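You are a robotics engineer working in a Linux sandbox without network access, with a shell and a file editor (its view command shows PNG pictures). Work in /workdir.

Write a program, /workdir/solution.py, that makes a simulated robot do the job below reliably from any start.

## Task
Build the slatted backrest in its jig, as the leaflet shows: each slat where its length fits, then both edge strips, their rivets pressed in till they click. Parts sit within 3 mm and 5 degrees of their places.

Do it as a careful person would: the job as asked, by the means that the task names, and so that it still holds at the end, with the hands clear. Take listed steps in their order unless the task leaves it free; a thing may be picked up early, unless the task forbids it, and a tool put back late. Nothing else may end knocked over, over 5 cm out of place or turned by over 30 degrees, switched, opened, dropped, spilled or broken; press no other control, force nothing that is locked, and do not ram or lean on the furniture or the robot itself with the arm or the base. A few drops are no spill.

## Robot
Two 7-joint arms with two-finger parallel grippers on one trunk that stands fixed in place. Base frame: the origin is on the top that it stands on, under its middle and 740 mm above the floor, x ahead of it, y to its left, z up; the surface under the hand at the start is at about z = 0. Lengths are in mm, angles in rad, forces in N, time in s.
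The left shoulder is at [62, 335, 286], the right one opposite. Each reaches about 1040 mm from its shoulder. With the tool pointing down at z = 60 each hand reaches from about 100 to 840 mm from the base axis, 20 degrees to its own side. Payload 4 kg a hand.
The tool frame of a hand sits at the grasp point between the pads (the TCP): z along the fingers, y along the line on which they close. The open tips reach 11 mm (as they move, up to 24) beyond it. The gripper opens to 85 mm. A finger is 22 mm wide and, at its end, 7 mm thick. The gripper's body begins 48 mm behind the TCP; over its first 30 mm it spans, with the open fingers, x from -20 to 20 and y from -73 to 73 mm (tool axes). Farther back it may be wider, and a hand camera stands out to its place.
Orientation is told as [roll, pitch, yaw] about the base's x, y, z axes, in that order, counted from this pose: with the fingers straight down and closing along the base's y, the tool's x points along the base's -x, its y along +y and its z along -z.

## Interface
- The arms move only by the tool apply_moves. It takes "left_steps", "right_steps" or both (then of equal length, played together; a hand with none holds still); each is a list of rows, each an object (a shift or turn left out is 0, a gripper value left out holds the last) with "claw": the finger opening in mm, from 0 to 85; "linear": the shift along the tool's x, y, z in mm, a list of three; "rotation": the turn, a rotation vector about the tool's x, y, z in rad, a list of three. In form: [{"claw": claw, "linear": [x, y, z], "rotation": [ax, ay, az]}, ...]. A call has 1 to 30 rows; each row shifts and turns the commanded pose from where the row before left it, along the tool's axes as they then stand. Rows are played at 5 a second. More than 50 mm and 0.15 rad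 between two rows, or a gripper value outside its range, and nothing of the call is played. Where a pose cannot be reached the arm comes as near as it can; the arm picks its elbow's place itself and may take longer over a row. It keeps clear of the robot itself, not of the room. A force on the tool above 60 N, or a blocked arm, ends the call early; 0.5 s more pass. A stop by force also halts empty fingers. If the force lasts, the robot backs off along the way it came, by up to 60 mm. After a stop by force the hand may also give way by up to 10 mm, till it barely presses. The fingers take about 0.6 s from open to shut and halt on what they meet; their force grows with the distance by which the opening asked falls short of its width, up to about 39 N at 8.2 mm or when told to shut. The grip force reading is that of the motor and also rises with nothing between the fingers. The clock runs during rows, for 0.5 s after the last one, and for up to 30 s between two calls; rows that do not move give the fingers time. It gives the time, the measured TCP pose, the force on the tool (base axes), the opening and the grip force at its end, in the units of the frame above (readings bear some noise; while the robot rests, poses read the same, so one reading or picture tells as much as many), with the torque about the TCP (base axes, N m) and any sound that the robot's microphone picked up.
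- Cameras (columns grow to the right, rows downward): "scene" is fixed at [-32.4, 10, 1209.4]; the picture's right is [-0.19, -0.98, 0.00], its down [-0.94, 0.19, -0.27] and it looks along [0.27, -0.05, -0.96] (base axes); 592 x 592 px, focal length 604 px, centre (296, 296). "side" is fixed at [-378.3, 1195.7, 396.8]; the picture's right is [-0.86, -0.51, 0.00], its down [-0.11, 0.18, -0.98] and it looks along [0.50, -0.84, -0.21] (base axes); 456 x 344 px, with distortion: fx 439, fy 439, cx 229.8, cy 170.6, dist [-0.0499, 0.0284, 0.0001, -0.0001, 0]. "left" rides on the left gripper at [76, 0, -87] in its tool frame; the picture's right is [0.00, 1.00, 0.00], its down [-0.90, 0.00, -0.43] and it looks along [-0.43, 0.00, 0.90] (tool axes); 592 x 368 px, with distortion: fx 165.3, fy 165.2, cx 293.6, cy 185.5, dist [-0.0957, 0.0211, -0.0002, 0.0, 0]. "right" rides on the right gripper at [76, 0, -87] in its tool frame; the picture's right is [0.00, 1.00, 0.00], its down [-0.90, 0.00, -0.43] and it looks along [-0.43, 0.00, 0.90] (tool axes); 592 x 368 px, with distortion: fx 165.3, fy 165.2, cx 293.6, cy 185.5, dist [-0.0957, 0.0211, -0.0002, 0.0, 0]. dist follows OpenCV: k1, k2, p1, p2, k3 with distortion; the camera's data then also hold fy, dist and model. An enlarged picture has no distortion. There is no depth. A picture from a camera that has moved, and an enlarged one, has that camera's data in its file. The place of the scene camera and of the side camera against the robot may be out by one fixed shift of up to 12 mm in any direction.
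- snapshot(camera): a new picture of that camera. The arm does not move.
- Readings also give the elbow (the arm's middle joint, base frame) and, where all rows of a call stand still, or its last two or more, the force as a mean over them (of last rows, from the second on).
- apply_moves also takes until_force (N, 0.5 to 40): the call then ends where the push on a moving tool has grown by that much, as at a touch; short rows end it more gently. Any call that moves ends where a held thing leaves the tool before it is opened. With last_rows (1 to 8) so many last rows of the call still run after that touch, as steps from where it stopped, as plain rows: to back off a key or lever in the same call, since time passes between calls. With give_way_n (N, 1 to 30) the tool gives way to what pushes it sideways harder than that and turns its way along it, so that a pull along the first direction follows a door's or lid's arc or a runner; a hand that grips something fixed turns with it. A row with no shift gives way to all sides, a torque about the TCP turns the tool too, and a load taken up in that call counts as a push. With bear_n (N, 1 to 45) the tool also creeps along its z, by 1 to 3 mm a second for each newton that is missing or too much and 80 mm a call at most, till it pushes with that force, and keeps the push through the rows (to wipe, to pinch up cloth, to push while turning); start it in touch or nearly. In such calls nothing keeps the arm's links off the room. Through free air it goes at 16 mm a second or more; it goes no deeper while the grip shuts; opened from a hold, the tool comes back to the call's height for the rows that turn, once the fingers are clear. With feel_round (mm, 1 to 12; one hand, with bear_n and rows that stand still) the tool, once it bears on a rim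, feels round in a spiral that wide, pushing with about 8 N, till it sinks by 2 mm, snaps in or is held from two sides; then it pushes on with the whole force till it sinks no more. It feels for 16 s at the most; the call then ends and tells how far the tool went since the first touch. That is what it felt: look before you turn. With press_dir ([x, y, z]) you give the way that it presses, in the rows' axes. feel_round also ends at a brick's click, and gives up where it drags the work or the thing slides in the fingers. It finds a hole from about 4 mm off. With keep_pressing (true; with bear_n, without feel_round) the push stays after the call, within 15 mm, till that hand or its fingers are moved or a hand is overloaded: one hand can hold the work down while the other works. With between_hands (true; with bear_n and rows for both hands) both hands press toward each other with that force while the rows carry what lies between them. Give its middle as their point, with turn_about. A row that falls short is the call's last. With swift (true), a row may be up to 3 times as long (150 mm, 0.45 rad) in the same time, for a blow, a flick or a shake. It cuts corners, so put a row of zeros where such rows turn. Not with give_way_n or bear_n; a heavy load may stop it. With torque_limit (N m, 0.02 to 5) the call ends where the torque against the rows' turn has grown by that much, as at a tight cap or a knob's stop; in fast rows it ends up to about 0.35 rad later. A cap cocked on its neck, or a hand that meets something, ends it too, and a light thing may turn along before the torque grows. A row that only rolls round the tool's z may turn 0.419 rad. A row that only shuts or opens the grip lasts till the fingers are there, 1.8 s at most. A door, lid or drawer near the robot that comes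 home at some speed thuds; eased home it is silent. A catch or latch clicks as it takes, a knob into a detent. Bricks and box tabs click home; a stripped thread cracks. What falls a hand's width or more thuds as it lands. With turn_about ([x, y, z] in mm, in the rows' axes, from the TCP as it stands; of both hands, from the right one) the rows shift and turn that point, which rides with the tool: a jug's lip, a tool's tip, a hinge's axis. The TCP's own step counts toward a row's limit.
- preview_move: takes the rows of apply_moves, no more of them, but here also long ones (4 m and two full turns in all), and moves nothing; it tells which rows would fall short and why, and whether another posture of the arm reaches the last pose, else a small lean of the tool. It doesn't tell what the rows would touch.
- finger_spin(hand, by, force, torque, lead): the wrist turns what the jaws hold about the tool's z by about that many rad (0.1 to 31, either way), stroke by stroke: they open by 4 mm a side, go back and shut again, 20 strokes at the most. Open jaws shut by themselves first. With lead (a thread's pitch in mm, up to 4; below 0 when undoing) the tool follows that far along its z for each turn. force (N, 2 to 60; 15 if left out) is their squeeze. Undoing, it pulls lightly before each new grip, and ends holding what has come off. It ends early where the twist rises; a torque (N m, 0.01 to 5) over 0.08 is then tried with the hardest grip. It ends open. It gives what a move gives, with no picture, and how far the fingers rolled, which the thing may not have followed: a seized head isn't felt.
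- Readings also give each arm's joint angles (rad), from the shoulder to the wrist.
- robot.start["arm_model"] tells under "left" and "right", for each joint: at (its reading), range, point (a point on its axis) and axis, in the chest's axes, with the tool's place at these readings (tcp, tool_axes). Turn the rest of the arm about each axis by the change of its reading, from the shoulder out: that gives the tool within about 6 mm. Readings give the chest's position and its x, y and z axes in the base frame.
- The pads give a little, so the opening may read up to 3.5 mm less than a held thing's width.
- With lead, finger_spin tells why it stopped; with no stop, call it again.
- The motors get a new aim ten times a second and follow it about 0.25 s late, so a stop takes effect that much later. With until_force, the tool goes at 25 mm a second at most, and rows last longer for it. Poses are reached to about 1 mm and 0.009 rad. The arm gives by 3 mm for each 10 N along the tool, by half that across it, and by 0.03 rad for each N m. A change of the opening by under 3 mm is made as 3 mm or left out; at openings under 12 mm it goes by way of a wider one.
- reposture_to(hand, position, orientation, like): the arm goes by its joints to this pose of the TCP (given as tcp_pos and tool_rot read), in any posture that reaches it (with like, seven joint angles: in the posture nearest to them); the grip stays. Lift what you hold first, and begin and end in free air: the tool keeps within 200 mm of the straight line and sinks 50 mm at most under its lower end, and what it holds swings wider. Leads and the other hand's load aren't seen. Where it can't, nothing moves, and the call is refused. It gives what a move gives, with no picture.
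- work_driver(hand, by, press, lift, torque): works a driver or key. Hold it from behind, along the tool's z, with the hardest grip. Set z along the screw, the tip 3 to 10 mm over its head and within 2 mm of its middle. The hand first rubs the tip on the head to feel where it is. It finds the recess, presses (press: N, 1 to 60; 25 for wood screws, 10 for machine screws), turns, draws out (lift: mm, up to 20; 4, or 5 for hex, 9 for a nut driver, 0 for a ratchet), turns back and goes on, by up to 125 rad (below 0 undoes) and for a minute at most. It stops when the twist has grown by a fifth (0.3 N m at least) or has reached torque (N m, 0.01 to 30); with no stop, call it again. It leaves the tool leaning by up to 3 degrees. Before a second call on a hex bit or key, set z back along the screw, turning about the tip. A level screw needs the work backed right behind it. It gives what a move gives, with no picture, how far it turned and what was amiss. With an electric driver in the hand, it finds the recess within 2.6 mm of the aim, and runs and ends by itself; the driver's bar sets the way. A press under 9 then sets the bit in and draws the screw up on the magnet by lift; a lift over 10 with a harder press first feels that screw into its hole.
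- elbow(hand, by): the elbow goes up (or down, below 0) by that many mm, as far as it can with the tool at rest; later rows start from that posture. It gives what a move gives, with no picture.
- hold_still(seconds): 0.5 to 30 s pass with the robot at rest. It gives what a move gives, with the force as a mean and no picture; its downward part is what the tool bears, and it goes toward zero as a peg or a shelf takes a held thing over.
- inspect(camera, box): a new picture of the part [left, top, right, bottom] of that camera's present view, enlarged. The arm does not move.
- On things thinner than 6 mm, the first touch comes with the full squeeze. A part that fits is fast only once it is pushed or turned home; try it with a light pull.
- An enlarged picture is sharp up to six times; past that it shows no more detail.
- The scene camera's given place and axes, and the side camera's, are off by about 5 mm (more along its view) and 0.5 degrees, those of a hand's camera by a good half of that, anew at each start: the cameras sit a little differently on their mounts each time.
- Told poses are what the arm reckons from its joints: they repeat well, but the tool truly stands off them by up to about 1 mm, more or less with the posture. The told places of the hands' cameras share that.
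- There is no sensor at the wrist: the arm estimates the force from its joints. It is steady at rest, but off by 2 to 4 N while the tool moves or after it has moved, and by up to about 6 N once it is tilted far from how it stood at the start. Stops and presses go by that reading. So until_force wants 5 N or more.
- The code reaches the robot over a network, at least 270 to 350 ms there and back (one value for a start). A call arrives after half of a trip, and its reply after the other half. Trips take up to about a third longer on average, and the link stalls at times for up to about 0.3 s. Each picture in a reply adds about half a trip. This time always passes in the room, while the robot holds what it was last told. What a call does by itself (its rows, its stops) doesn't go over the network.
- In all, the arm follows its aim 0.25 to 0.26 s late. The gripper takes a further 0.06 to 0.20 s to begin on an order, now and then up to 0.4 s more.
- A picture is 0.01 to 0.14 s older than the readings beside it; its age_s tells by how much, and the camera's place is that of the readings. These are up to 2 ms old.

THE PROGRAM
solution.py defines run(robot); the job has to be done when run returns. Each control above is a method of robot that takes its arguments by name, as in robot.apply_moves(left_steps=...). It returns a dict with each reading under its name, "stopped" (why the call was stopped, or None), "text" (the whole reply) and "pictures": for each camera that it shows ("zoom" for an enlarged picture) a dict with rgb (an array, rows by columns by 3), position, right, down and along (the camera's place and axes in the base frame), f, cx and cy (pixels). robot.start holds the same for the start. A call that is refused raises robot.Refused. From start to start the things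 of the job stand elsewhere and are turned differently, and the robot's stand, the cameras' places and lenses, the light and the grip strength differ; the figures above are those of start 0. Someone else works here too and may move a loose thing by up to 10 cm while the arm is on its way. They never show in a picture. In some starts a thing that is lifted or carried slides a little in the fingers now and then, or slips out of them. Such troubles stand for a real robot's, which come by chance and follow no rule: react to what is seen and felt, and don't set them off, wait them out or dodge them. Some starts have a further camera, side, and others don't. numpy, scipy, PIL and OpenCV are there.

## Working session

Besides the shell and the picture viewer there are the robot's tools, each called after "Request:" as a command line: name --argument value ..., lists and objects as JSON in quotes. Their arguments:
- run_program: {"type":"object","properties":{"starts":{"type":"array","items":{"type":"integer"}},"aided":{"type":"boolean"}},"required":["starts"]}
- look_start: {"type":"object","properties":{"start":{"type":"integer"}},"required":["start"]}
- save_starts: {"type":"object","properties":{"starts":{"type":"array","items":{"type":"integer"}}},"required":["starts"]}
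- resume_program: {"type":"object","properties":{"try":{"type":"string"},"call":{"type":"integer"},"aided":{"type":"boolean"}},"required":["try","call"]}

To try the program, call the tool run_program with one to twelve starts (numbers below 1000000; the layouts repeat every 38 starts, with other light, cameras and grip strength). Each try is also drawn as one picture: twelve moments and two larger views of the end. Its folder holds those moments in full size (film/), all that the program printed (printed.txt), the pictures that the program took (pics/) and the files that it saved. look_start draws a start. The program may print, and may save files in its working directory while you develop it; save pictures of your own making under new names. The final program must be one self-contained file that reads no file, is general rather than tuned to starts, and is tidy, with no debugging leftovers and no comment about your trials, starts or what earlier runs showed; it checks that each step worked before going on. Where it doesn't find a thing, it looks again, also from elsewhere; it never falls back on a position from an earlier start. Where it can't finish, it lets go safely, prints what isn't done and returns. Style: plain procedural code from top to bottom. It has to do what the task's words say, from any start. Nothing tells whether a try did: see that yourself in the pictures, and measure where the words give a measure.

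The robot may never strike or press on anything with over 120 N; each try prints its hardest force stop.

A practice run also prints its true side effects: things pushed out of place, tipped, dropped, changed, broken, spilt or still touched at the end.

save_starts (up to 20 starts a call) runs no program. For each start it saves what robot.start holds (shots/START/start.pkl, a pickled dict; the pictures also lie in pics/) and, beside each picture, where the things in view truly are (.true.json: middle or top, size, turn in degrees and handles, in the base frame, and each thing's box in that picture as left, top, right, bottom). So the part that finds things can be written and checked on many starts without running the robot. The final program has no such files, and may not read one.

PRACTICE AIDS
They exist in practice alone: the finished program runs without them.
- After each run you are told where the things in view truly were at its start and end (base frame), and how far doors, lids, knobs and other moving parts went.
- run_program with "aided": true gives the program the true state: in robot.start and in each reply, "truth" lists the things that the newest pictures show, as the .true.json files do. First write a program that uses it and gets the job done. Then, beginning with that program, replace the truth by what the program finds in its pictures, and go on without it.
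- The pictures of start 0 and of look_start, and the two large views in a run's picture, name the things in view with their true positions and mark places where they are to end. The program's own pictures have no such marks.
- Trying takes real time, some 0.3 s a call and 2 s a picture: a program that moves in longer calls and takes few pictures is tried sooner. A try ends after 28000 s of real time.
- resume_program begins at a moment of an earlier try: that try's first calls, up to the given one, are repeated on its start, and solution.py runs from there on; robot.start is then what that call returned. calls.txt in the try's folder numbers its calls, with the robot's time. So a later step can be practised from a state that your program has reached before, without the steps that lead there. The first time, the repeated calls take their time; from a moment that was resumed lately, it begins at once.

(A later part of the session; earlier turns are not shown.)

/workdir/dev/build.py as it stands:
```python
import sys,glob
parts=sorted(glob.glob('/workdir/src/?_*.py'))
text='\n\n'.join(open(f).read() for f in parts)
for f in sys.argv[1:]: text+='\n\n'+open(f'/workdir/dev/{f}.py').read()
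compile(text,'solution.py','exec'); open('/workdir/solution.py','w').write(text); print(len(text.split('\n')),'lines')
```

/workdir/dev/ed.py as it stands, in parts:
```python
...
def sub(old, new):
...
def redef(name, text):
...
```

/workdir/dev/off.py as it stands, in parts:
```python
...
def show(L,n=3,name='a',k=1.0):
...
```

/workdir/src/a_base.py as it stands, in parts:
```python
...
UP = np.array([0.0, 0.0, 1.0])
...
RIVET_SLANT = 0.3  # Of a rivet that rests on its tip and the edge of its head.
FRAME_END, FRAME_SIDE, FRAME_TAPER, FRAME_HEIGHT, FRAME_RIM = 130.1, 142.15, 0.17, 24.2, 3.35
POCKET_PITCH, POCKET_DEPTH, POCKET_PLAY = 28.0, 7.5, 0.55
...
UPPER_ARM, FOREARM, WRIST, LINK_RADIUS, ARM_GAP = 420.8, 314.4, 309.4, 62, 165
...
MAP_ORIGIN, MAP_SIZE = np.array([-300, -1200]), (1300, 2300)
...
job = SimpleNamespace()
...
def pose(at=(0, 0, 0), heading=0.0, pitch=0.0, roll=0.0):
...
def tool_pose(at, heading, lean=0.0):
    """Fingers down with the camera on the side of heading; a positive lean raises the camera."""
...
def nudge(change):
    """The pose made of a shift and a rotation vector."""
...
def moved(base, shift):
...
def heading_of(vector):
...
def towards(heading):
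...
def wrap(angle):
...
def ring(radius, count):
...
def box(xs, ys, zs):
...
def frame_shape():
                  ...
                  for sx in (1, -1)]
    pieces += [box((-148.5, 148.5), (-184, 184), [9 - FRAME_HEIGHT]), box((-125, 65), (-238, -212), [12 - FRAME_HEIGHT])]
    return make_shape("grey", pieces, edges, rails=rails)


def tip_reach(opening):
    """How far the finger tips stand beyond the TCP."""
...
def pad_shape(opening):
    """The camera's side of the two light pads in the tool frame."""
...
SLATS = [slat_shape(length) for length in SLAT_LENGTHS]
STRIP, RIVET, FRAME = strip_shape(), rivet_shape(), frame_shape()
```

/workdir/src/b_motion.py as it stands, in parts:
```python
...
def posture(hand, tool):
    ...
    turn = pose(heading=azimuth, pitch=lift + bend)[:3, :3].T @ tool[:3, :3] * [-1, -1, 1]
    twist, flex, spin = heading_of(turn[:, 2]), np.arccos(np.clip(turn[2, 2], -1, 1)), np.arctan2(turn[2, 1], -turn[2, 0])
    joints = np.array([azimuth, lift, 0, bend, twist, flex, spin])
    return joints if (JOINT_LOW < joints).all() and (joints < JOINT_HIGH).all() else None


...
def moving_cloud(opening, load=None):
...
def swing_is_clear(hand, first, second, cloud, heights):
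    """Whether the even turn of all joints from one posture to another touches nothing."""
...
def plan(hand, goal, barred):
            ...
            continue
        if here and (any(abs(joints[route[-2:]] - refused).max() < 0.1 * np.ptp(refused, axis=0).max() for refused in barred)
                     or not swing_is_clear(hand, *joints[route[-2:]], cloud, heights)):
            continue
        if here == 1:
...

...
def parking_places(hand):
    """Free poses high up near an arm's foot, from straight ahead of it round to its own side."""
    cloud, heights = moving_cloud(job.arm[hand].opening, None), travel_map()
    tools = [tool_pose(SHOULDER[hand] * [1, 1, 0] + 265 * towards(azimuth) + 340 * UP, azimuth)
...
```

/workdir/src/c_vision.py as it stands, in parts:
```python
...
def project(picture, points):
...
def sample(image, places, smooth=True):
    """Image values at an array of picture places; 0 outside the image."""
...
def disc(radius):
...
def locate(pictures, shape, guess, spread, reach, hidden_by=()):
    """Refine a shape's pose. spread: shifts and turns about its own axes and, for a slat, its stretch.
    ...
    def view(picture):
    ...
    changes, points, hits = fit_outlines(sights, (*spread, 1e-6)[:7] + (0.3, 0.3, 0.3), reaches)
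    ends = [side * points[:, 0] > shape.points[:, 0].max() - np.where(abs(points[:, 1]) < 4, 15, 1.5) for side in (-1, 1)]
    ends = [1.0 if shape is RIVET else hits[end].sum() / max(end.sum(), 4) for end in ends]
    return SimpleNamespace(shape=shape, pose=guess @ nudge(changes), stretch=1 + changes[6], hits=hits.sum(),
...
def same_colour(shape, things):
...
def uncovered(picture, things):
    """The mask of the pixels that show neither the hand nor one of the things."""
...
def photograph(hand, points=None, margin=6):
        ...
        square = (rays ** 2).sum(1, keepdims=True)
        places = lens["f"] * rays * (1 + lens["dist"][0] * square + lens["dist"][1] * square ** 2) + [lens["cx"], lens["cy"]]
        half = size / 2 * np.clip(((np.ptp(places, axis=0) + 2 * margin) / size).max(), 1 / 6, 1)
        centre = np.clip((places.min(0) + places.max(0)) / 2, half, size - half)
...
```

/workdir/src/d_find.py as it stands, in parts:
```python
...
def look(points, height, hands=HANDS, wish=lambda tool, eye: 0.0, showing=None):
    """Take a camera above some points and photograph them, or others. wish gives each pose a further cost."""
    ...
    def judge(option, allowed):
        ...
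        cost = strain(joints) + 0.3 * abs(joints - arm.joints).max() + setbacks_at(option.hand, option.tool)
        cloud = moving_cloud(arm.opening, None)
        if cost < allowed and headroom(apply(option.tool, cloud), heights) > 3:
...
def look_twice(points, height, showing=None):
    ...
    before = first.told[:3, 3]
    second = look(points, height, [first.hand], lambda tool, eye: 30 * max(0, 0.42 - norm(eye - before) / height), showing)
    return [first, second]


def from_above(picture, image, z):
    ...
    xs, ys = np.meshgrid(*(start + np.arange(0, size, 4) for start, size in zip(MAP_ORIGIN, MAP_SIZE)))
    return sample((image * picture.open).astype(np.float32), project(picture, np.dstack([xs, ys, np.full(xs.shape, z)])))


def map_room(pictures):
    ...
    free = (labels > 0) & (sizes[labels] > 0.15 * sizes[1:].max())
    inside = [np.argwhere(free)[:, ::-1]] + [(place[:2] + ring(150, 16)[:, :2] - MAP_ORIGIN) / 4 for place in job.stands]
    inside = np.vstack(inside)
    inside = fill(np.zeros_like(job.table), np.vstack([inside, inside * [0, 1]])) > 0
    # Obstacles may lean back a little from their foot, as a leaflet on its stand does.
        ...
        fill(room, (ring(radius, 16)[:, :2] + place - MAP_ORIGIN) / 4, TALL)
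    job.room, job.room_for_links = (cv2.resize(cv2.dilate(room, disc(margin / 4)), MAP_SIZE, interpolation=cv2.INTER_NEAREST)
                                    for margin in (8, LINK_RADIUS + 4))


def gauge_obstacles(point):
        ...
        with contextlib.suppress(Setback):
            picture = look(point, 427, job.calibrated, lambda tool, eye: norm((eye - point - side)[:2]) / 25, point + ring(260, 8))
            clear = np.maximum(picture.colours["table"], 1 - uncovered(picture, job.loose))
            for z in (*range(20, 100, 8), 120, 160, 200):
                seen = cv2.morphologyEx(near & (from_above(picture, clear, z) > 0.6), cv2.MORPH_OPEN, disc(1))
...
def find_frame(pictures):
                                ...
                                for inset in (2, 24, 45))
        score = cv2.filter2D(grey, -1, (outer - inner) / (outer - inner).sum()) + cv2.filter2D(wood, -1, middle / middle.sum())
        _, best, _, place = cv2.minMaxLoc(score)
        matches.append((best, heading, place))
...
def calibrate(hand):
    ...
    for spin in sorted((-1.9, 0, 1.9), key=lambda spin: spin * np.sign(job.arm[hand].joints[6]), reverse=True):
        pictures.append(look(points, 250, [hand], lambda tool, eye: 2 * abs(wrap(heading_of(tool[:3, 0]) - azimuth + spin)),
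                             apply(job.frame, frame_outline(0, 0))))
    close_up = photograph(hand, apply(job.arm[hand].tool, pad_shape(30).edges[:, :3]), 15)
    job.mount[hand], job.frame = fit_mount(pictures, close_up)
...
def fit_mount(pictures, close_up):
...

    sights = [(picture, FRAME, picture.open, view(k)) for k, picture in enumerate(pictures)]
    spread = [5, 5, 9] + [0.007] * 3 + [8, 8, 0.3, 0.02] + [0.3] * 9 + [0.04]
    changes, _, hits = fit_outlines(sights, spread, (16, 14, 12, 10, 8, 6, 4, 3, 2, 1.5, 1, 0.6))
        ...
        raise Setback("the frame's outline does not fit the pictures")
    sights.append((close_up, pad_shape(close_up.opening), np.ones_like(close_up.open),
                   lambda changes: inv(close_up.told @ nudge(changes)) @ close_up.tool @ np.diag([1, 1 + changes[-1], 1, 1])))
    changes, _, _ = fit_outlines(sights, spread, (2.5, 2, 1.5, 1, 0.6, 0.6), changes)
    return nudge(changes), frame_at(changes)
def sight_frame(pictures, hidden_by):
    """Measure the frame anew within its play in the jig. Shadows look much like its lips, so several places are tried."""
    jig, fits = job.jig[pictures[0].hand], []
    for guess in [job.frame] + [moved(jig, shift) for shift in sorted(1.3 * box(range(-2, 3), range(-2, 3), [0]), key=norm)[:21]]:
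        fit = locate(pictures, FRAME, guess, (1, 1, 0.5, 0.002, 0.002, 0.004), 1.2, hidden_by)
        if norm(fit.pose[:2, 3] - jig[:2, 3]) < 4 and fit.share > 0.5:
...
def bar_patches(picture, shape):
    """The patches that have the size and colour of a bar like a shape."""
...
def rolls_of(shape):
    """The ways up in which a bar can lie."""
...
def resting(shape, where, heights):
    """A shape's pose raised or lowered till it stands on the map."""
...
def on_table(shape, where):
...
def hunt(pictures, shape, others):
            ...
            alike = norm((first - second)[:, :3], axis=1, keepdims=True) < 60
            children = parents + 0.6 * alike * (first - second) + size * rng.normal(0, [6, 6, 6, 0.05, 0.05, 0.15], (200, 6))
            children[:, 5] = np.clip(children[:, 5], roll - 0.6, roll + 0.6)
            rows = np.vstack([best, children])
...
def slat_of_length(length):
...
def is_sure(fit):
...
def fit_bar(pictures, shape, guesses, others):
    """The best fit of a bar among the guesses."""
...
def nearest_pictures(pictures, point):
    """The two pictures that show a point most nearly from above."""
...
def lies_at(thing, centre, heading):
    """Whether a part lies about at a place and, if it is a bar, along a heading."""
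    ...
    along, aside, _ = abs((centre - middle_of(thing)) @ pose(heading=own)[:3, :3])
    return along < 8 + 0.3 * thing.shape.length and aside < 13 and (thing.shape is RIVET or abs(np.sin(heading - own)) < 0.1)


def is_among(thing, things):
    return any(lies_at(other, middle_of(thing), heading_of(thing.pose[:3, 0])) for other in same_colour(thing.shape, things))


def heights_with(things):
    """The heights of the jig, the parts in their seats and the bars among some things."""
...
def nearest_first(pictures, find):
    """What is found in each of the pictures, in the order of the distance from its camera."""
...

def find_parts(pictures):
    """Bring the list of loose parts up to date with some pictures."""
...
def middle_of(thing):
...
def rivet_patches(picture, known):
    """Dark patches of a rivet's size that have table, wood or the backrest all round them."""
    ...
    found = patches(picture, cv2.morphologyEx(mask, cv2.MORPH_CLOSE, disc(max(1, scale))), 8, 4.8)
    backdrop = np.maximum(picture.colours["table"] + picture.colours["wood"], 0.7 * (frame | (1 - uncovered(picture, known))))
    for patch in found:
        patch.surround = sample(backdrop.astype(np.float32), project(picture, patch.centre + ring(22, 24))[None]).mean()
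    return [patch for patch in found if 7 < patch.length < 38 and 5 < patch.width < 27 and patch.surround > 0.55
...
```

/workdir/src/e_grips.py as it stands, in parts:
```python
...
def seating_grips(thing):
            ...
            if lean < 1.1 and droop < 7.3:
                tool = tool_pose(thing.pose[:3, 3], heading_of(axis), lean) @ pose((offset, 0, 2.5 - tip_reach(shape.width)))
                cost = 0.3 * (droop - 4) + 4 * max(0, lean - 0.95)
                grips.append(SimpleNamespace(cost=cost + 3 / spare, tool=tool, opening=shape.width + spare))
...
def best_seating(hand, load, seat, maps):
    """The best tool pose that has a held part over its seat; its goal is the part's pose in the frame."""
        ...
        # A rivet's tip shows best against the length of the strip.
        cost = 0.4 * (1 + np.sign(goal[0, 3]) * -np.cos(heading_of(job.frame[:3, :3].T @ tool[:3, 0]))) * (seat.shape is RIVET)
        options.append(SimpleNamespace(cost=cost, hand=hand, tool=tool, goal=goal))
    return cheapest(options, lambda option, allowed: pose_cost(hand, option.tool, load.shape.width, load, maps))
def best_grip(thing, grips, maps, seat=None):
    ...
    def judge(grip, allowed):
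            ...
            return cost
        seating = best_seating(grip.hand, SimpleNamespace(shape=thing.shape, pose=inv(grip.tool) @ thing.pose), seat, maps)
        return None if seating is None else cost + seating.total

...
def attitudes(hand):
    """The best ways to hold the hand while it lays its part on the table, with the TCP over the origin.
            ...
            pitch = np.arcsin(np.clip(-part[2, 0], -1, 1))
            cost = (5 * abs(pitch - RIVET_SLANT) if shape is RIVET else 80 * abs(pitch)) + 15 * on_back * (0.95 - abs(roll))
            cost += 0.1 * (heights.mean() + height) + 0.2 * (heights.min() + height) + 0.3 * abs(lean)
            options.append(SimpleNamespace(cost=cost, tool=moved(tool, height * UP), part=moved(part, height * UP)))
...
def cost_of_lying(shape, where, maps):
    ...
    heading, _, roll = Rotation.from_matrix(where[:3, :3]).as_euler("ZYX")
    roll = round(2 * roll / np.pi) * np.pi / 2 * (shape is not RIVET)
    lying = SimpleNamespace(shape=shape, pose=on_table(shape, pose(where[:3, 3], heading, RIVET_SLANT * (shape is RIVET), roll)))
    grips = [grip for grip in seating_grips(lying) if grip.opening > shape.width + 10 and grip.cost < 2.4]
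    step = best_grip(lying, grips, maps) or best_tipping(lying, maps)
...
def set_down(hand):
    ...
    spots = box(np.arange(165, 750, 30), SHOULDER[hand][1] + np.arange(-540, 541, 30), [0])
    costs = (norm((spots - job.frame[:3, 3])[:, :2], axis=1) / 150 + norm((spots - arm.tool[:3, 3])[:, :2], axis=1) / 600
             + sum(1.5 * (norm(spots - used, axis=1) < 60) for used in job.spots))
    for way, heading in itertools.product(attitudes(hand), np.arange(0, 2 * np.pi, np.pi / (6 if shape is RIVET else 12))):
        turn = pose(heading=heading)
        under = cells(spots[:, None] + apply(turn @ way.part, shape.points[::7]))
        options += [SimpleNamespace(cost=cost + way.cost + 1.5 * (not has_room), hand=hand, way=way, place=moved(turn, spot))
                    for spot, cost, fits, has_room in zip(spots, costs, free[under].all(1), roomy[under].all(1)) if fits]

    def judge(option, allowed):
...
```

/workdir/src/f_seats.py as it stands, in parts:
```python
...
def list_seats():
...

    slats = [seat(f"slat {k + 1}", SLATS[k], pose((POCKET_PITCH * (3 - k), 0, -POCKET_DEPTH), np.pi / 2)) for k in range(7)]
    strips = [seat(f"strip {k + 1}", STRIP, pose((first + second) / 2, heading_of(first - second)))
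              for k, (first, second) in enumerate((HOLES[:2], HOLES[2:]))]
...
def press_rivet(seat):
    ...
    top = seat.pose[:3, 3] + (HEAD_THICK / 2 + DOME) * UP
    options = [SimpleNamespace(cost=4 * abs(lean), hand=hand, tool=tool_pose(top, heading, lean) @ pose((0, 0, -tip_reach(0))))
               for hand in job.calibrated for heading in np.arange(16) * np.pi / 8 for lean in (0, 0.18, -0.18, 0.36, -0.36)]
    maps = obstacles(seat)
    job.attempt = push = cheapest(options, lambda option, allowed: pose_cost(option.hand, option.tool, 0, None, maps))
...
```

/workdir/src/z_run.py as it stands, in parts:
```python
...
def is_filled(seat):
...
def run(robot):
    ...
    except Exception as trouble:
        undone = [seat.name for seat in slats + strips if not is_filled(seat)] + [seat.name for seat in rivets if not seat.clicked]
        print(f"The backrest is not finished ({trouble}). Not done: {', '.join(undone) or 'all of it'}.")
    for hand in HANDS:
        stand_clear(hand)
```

```bash
cd /workdir; cat > /tmp/e2.py <<'EOF'
exec(open('/workdir/dev/ed.py').read())
sub('moving_cloud(job.arm[hand].opening, None)', 'moving_cloud(job.arm[hand].opening)')
sub('moving_cloud(arm.opening, None)', 'moving_cloud(arm.opening)')
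sub('''    pieces += [box((-148.5, 148.5), (-184, 184), [9 - FRAME_HEIGHT]), box((-125, 65), (-238, -212), [12 - FRAME_HEIGHT])]
''', '''    pieces += [box((-148.5, 148.5), (-184, 184), [9 - FRAME_HEIGHT]),
               box((-125, 65), (-238, -212), [12 - FRAME_HEIGHT])]
''')
sub('''    twist, flex, spin = heading_of(turn[:, 2]), np.arccos(np.clip(turn[2, 2], -1, 1)), np.arctan2(turn[2, 1], -turn[2, 0])
''', '''    twist, flex = heading_of(turn[:, 2]), np.arccos(np.clip(turn[2, 2], -1, 1))
    spin = np.arctan2(turn[2, 1], -turn[2, 0])
''')
sub('''        if here and (any(abs(joints[route[-2:]] - refused).max() < 0.1 * np.ptp(refused, axis=0).max() for refused in barred)
                     or not swing_is_clear(hand, *joints[route[-2:]], cloud, heights)):
''', '''        move = joints[route[-2:]]
        if here and (any(abs(move - refused).max() < 0.1 * np.ptp(refused, axis=0).max() for refused in barred)
                     or not swing_is_clear(hand, *move, cloud, heights)):
''')
sub('''    ends = [side * points[:, 0] > shape.points[:, 0].max() - np.where(abs(points[:, 1]) < 4, 15, 1.5) for side in (-1, 1)]
''', '''    end_begins = shape.points[:, 0].max() - np.where(abs(points[:, 1]) < 4, 15, 1.5)
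    ends = [side * points[:, 0] > end_begins for side in (-1, 1)]
''')
sub('''        places = lens["f"] * rays * (1 + lens["dist"][0] * square + lens["dist"][1] * square ** 2) + [lens["cx"], lens["cy"]]
''', '''        distortion = 1 + lens["dist"][0] * square + lens["dist"][1] * square ** 2
        places = lens["f"] * rays * distortion + [lens["cx"], lens["cy"]]
''')
sub('''    second = look(points, height, [first.hand], lambda tool, eye: 30 * max(0, 0.42 - norm(eye - before) / height), showing)
''', '''    second = look(points, height, [first.hand],
                  lambda tool, eye: 30 * max(0, 0.42 - norm(eye - before) / height), showing)
''')
sub('''    return sample((image * picture.open).astype(np.float32), project(picture, np.dstack([xs, ys, np.full(xs.shape, z)])))
''', '''    places = project(picture, np.dstack([xs, ys, np.full(xs.shape, z)]))
    return sample((image * picture.open).astype(np.float32), places)
''')
sub('''    inside = [np.argwhere(free)[:, ::-1]] + [(place[:2] + ring(150, 16)[:, :2] - MAP_ORIGIN) / 4 for place in job.stands]
    inside = np.vstack(inside)
''', '''    inside = np.vstack([np.argwhere(free)[:, ::-1]]
                       + [(place[:2] + ring(150, 16)[:, :2] - MAP_ORIGIN) / 4 for place in job.stands])
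''')
sub('''    job.room, job.room_for_links = (cv2.resize(cv2.dilate(room, disc(margin / 4)), MAP_SIZE, interpolation=cv2.INTER_NEAREST)
                                    for margin in (8, LINK_RADIUS + 4))
''', '''    job.room, job.room_for_links = (
        cv2.resize(cv2.dilate(room, disc(margin / 4)), MAP_SIZE, interpolation=cv2.INTER_NEAREST)
        for margin in (8, LINK_RADIUS + 4))
''')
sub('''            picture = look(point, 427, job.calibrated, lambda tool, eye: norm((eye - point - side)[:2]) / 25, point + ring(260, 8))
''', '''            picture = look(point, 427, job.calibrated, lambda tool, eye: norm((eye - point - side)[:2]) / 25,
                           point + ring(260, 8))
''')
sub('''        score = cv2.filter2D(grey, -1, (outer - inner) / (outer - inner).sum()) + cv2.filter2D(wood, -1, middle / middle.sum())
''', '''        band = outer - inner
        score = cv2.filter2D(grey, -1, band / band.sum()) + cv2.filter2D(wood, -1, middle / middle.sum())
''')
sub('''        pictures.append(look(points, 250, [hand], lambda tool, eye: 2 * abs(wrap(heading_of(tool[:3, 0]) - azimuth + spin)),
''', '''        pictures.append(look(points, 250, [hand],
                             lambda tool, eye: 2 * abs(wrap(heading_of(tool[:3, 0]) - azimuth + spin)),
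''')
sub('''    sights = [(picture, FRAME, picture.open, view(k)) for k, picture in enumerate(pictures)]
''', '''    def pad_view(changes):
        return inv(close_up.told @ nudge(changes)) @ close_up.tool @ np.diag([1, 1 + changes[-1], 1, 1])

    sights = [(picture, FRAME, picture.open, view(k)) for k, picture in enumerate(pictures)]
''')
sub('''    sights.append((close_up, pad_shape(close_up.opening), np.ones_like(close_up.open),
                   lambda changes: inv(close_up.told @ nudge(changes)) @ close_up.tool @ np.diag([1, 1 + changes[-1], 1, 1])))
''', '''    sights.append((close_up, pad_shape(close_up.opening), np.ones_like(close_up.open), pad_view))
''')
sub('''    """Measure the frame anew within its play in the jig. Shadows look much like its lips, so several places are tried."""
''', '''    """Measure the frame anew within its play in the jig. Shadows look like its lips, so several places are tried."""
''')
sub('''    for guess in [job.frame] + [moved(jig, shift) for shift in sorted(1.3 * box(range(-2, 3), range(-2, 3), [0]), key=norm)[:21]]:
''', '''    shifts = sorted(1.3 * box(range(-2, 3), range(-2, 3), [0]), key=norm)[:21]
    for guess in [job.frame] + [moved(jig, shift) for shift in shifts]:
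''')
sub('''            children = parents + 0.6 * alike * (first - second) + size * rng.normal(0, [6, 6, 6, 0.05, 0.05, 0.15], (200, 6))
''', '''            scatter = size * rng.normal(0, [6, 6, 6, 0.05, 0.05, 0.15], (200, 6))
            children = parents + 0.6 * alike * (first - second) + scatter
''')
sub('''    return along < 8 + 0.3 * thing.shape.length and aside < 13 and (thing.shape is RIVET or abs(np.sin(heading - own)) < 0.1)
''', '''    aligned = thing.shape is RIVET or abs(np.sin(heading - own)) < 0.1
    return along < 8 + 0.3 * thing.shape.length and aside < 13 and aligned
''')
sub('''    return any(lies_at(other, middle_of(thing), heading_of(thing.pose[:3, 0])) for other in same_colour(thing.shape, things))
''', '''    return any(lies_at(other, middle_of(thing), heading_of(thing.pose[:3, 0]))
               for other in same_colour(thing.shape, things))
''')
redef('find_parts', '''def find_bars(pictures):
    """The loose slats and strips that some pictures show."""
    known = [thing for thing in job.loose if thing.shape is not RIVET and is_sure(thing)]
    found, heights = [], heights_with([])
    for kind in (SLATS[0], STRIP):
        for patch in nearest_first(pictures, lambda picture: bar_patches(picture, kind)):
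            place = patch.centre, patch.heading
            if any(lies_at(thing, *place) for thing in same_colour(kind, found) if is_sure(thing)):
                continue
            shape = STRIP if kind is STRIP else slat_of_length(patch.length)
            others = [thing for thing in found + known if is_sure(thing) and not lies_at(thing, *place)]
            guesses = [resting(shape, pose(*place, 0, roll) @ pose(-shape.height / 2 * UP), heights)
                       for roll in rolls_of(shape)]
            fit = fit_bar(nearest_pictures(pictures, patch.centre), shape, guesses, others + job.placed)
            if fit.share > 0.5:
                found.append(fit)
    for thing in known:
        showing = nearest_pictures(pictures, middle_of(thing))
        if showing and not is_among(thing, filter(is_sure, found)):
            if locate(showing, thing.shape, thing.pose, (1, 1, 1, 0.01, 0.01, 0.01), 2).share > 0.35:
                found.append(thing)
    return found


def find_parts(pictures):
    """Bring the list of loose parts up to date with some pictures."""
    unseen = [thing for thing in job.loose if not nearest_pictures(pictures, middle_of(thing))]
    found = find_bars(pictures)
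    heights, known = heights_with(found), found + same_colour(RIVET, job.placed)
    for patch in nearest_first(pictures, lambda picture: rivet_patches(picture, known)):
        guess = resting(RIVET, pose(patch.centre - 5 * towards(patch.heading), patch.heading), heights)
        found.append(SimpleNamespace(shape=RIVET, pose=guess, share=0.5 * patch.surround, ends=0.0))
    job.loose = []
    for thing in sorted(found + unseen, key=lambda thing: not is_sure(thing)):
        listed = thing.shape.colour == "slat" and any(other.shape is thing.shape for other in job.loose)
        if not (listed and is_sure(thing)) and not is_among(thing, job.loose + job.placed):
            job.loose.append(thing)
''')
sub('''    backdrop = np.maximum(picture.colours["table"] + picture.colours["wood"], 0.7 * (frame | (1 - uncovered(picture, known))))
''', '''    covered = frame | (1 - uncovered(picture, known))
    backdrop = np.maximum(picture.colours["table"] + picture.colours["wood"], 0.7 * covered).astype(np.float32)
''')
sub('sample(backdrop.astype(np.float32), project', 'sample(backdrop, project')
sub('''                tool = tool_pose(thing.pose[:3, 3], heading_of(axis), lean) @ pose((offset, 0, 2.5 - tip_reach(shape.width)))
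''', '''                tips = tool_pose(thing.pose[:3, 3], heading_of(axis), lean)
                tool = tips @ pose((offset, 0, 2.5 - tip_reach(shape.width)))
''')
sub('''        cost = 0.4 * (1 + np.sign(goal[0, 3]) * -np.cos(heading_of(job.frame[:3, :3].T @ tool[:3, 0]))) * (seat.shape is RIVET)
''', '''        outward = np.sign(goal[0, 3]) * np.cos(heading_of(job.frame[:3, :3].T @ tool[:3, 0]))
        cost = 0.4 * (1 - outward) * (seat.shape is RIVET)
''')
sub('''        seating = best_seating(grip.hand, SimpleNamespace(shape=thing.shape, pose=inv(grip.tool) @ thing.pose), seat, maps)
''', '''        load = SimpleNamespace(shape=thing.shape, pose=inv(grip.tool) @ thing.pose)
        seating = best_seating(grip.hand, load, seat, maps)
''')
sub('''            cost = (5 * abs(pitch - RIVET_SLANT) if shape is RIVET else 80 * abs(pitch)) + 15 * on_back * (0.95 - abs(roll))
''', '''            cost = 5 * abs(pitch - RIVET_SLANT) if shape is RIVET else 80 * abs(pitch)
            cost += 15 * on_back * (0.95 - abs(roll))
''')
sub('''    roll = round(2 * roll / np.pi) * np.pi / 2 * (shape is not RIVET)
    lying = SimpleNamespace(shape=shape, pose=on_table(shape, pose(where[:3, 3], heading, RIVET_SLANT * (shape is RIVET), roll)))
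''', '''    pitch, roll = (RIVET_SLANT, 0) if shape is RIVET else (0, round(2 * roll / np.pi) * np.pi / 2)
    lying = SimpleNamespace(shape=shape, pose=on_table(shape, pose(where[:3, 3], heading, pitch, roll)))
''')
sub('''    costs = (norm((spots - job.frame[:3, 3])[:, :2], axis=1) / 150 + norm((spots - arm.tool[:3, 3])[:, :2], axis=1) / 600
             + sum(1.5 * (norm(spots - used, axis=1) < 60) for used in job.spots))
    for way, heading in itertools.product(attitudes(hand), np.arange(0, 2 * np.pi, np.pi / (6 if shape is RIVET else 12))):
''', '''    costs = (norm((spots - job.frame[:3, 3])[:, :2], axis=1) / 150
             + norm((spots - arm.tool[:3, 3])[:, :2], axis=1) / 600
             + sum(1.5 * (norm(spots - used, axis=1) < 60) for used in job.spots))
    headings = np.arange(0, 2 * np.pi, np.pi / (6 if shape is RIVET else 12))
    for way, heading in itertools.product(attitudes(hand), headings):
''')
sub('''        options += [SimpleNamespace(cost=cost + way.cost + 1.5 * (not has_room), hand=hand, way=way, place=moved(turn, spot))
                    for spot, cost, fits, has_room in zip(spots, costs, free[under].all(1), roomy[under].all(1)) if fits]
''', '''        fits, totals = free[under].all(1), costs + way.cost + 1.5 * ~roomy[under].all(1)
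        options += [SimpleNamespace(cost=cost, hand=hand, way=way, place=moved(turn, spot))
                    for spot, cost in zip(spots[fits], totals[fits])]
''')
sub('''    slats = [seat(f"slat {k + 1}", SLATS[k], pose((POCKET_PITCH * (3 - k), 0, -POCKET_DEPTH), np.pi / 2)) for k in range(7)]
''', '''    slats = [seat(f"slat {k + 1}", slat, pose((POCKET_PITCH * (3 - k), 0, -POCKET_DEPTH), np.pi / 2))
             for k, slat in enumerate(SLATS)]
''')
sub('''    options = [SimpleNamespace(cost=4 * abs(lean), hand=hand, tool=tool_pose(top, heading, lean) @ pose((0, 0, -tip_reach(0))))
               for hand in job.calibrated for heading in np.arange(16) * np.pi / 8 for lean in (0, 0.18, -0.18, 0.36, -0.36)]
''', '''    behind_tips, headings = pose((0, 0, -tip_reach(0))), np.arange(16) * np.pi / 8
    options = [SimpleNamespace(cost=4 * abs(lean), hand=hand, tool=tool_pose(top, heading, lean) @ behind_tips)
               for hand, heading, lean in itertools.product(job.calibrated, headings, (0, 0.18, -0.18, 0.36, -0.36))]
''')
sub('''        undone = [seat.name for seat in slats + strips if not is_filled(seat)] + [seat.name for seat in rivets if not seat.clicked]
''', '''        undone = [seat.name for seat in slats + strips if not is_filled(seat)]
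        undone += [seat.name for seat in rivets if not seat.clicked]
''')
EOF
python /tmp/e2.py; awk 'length>120 {print FILENAME": "FNR": "$0}' src/*.py; python dev/build.py; python dev/unused.py; python -c "import solution"; python dev/build.py hooks
```

```text
2083 lines
unused global run
121
2203 lines
```

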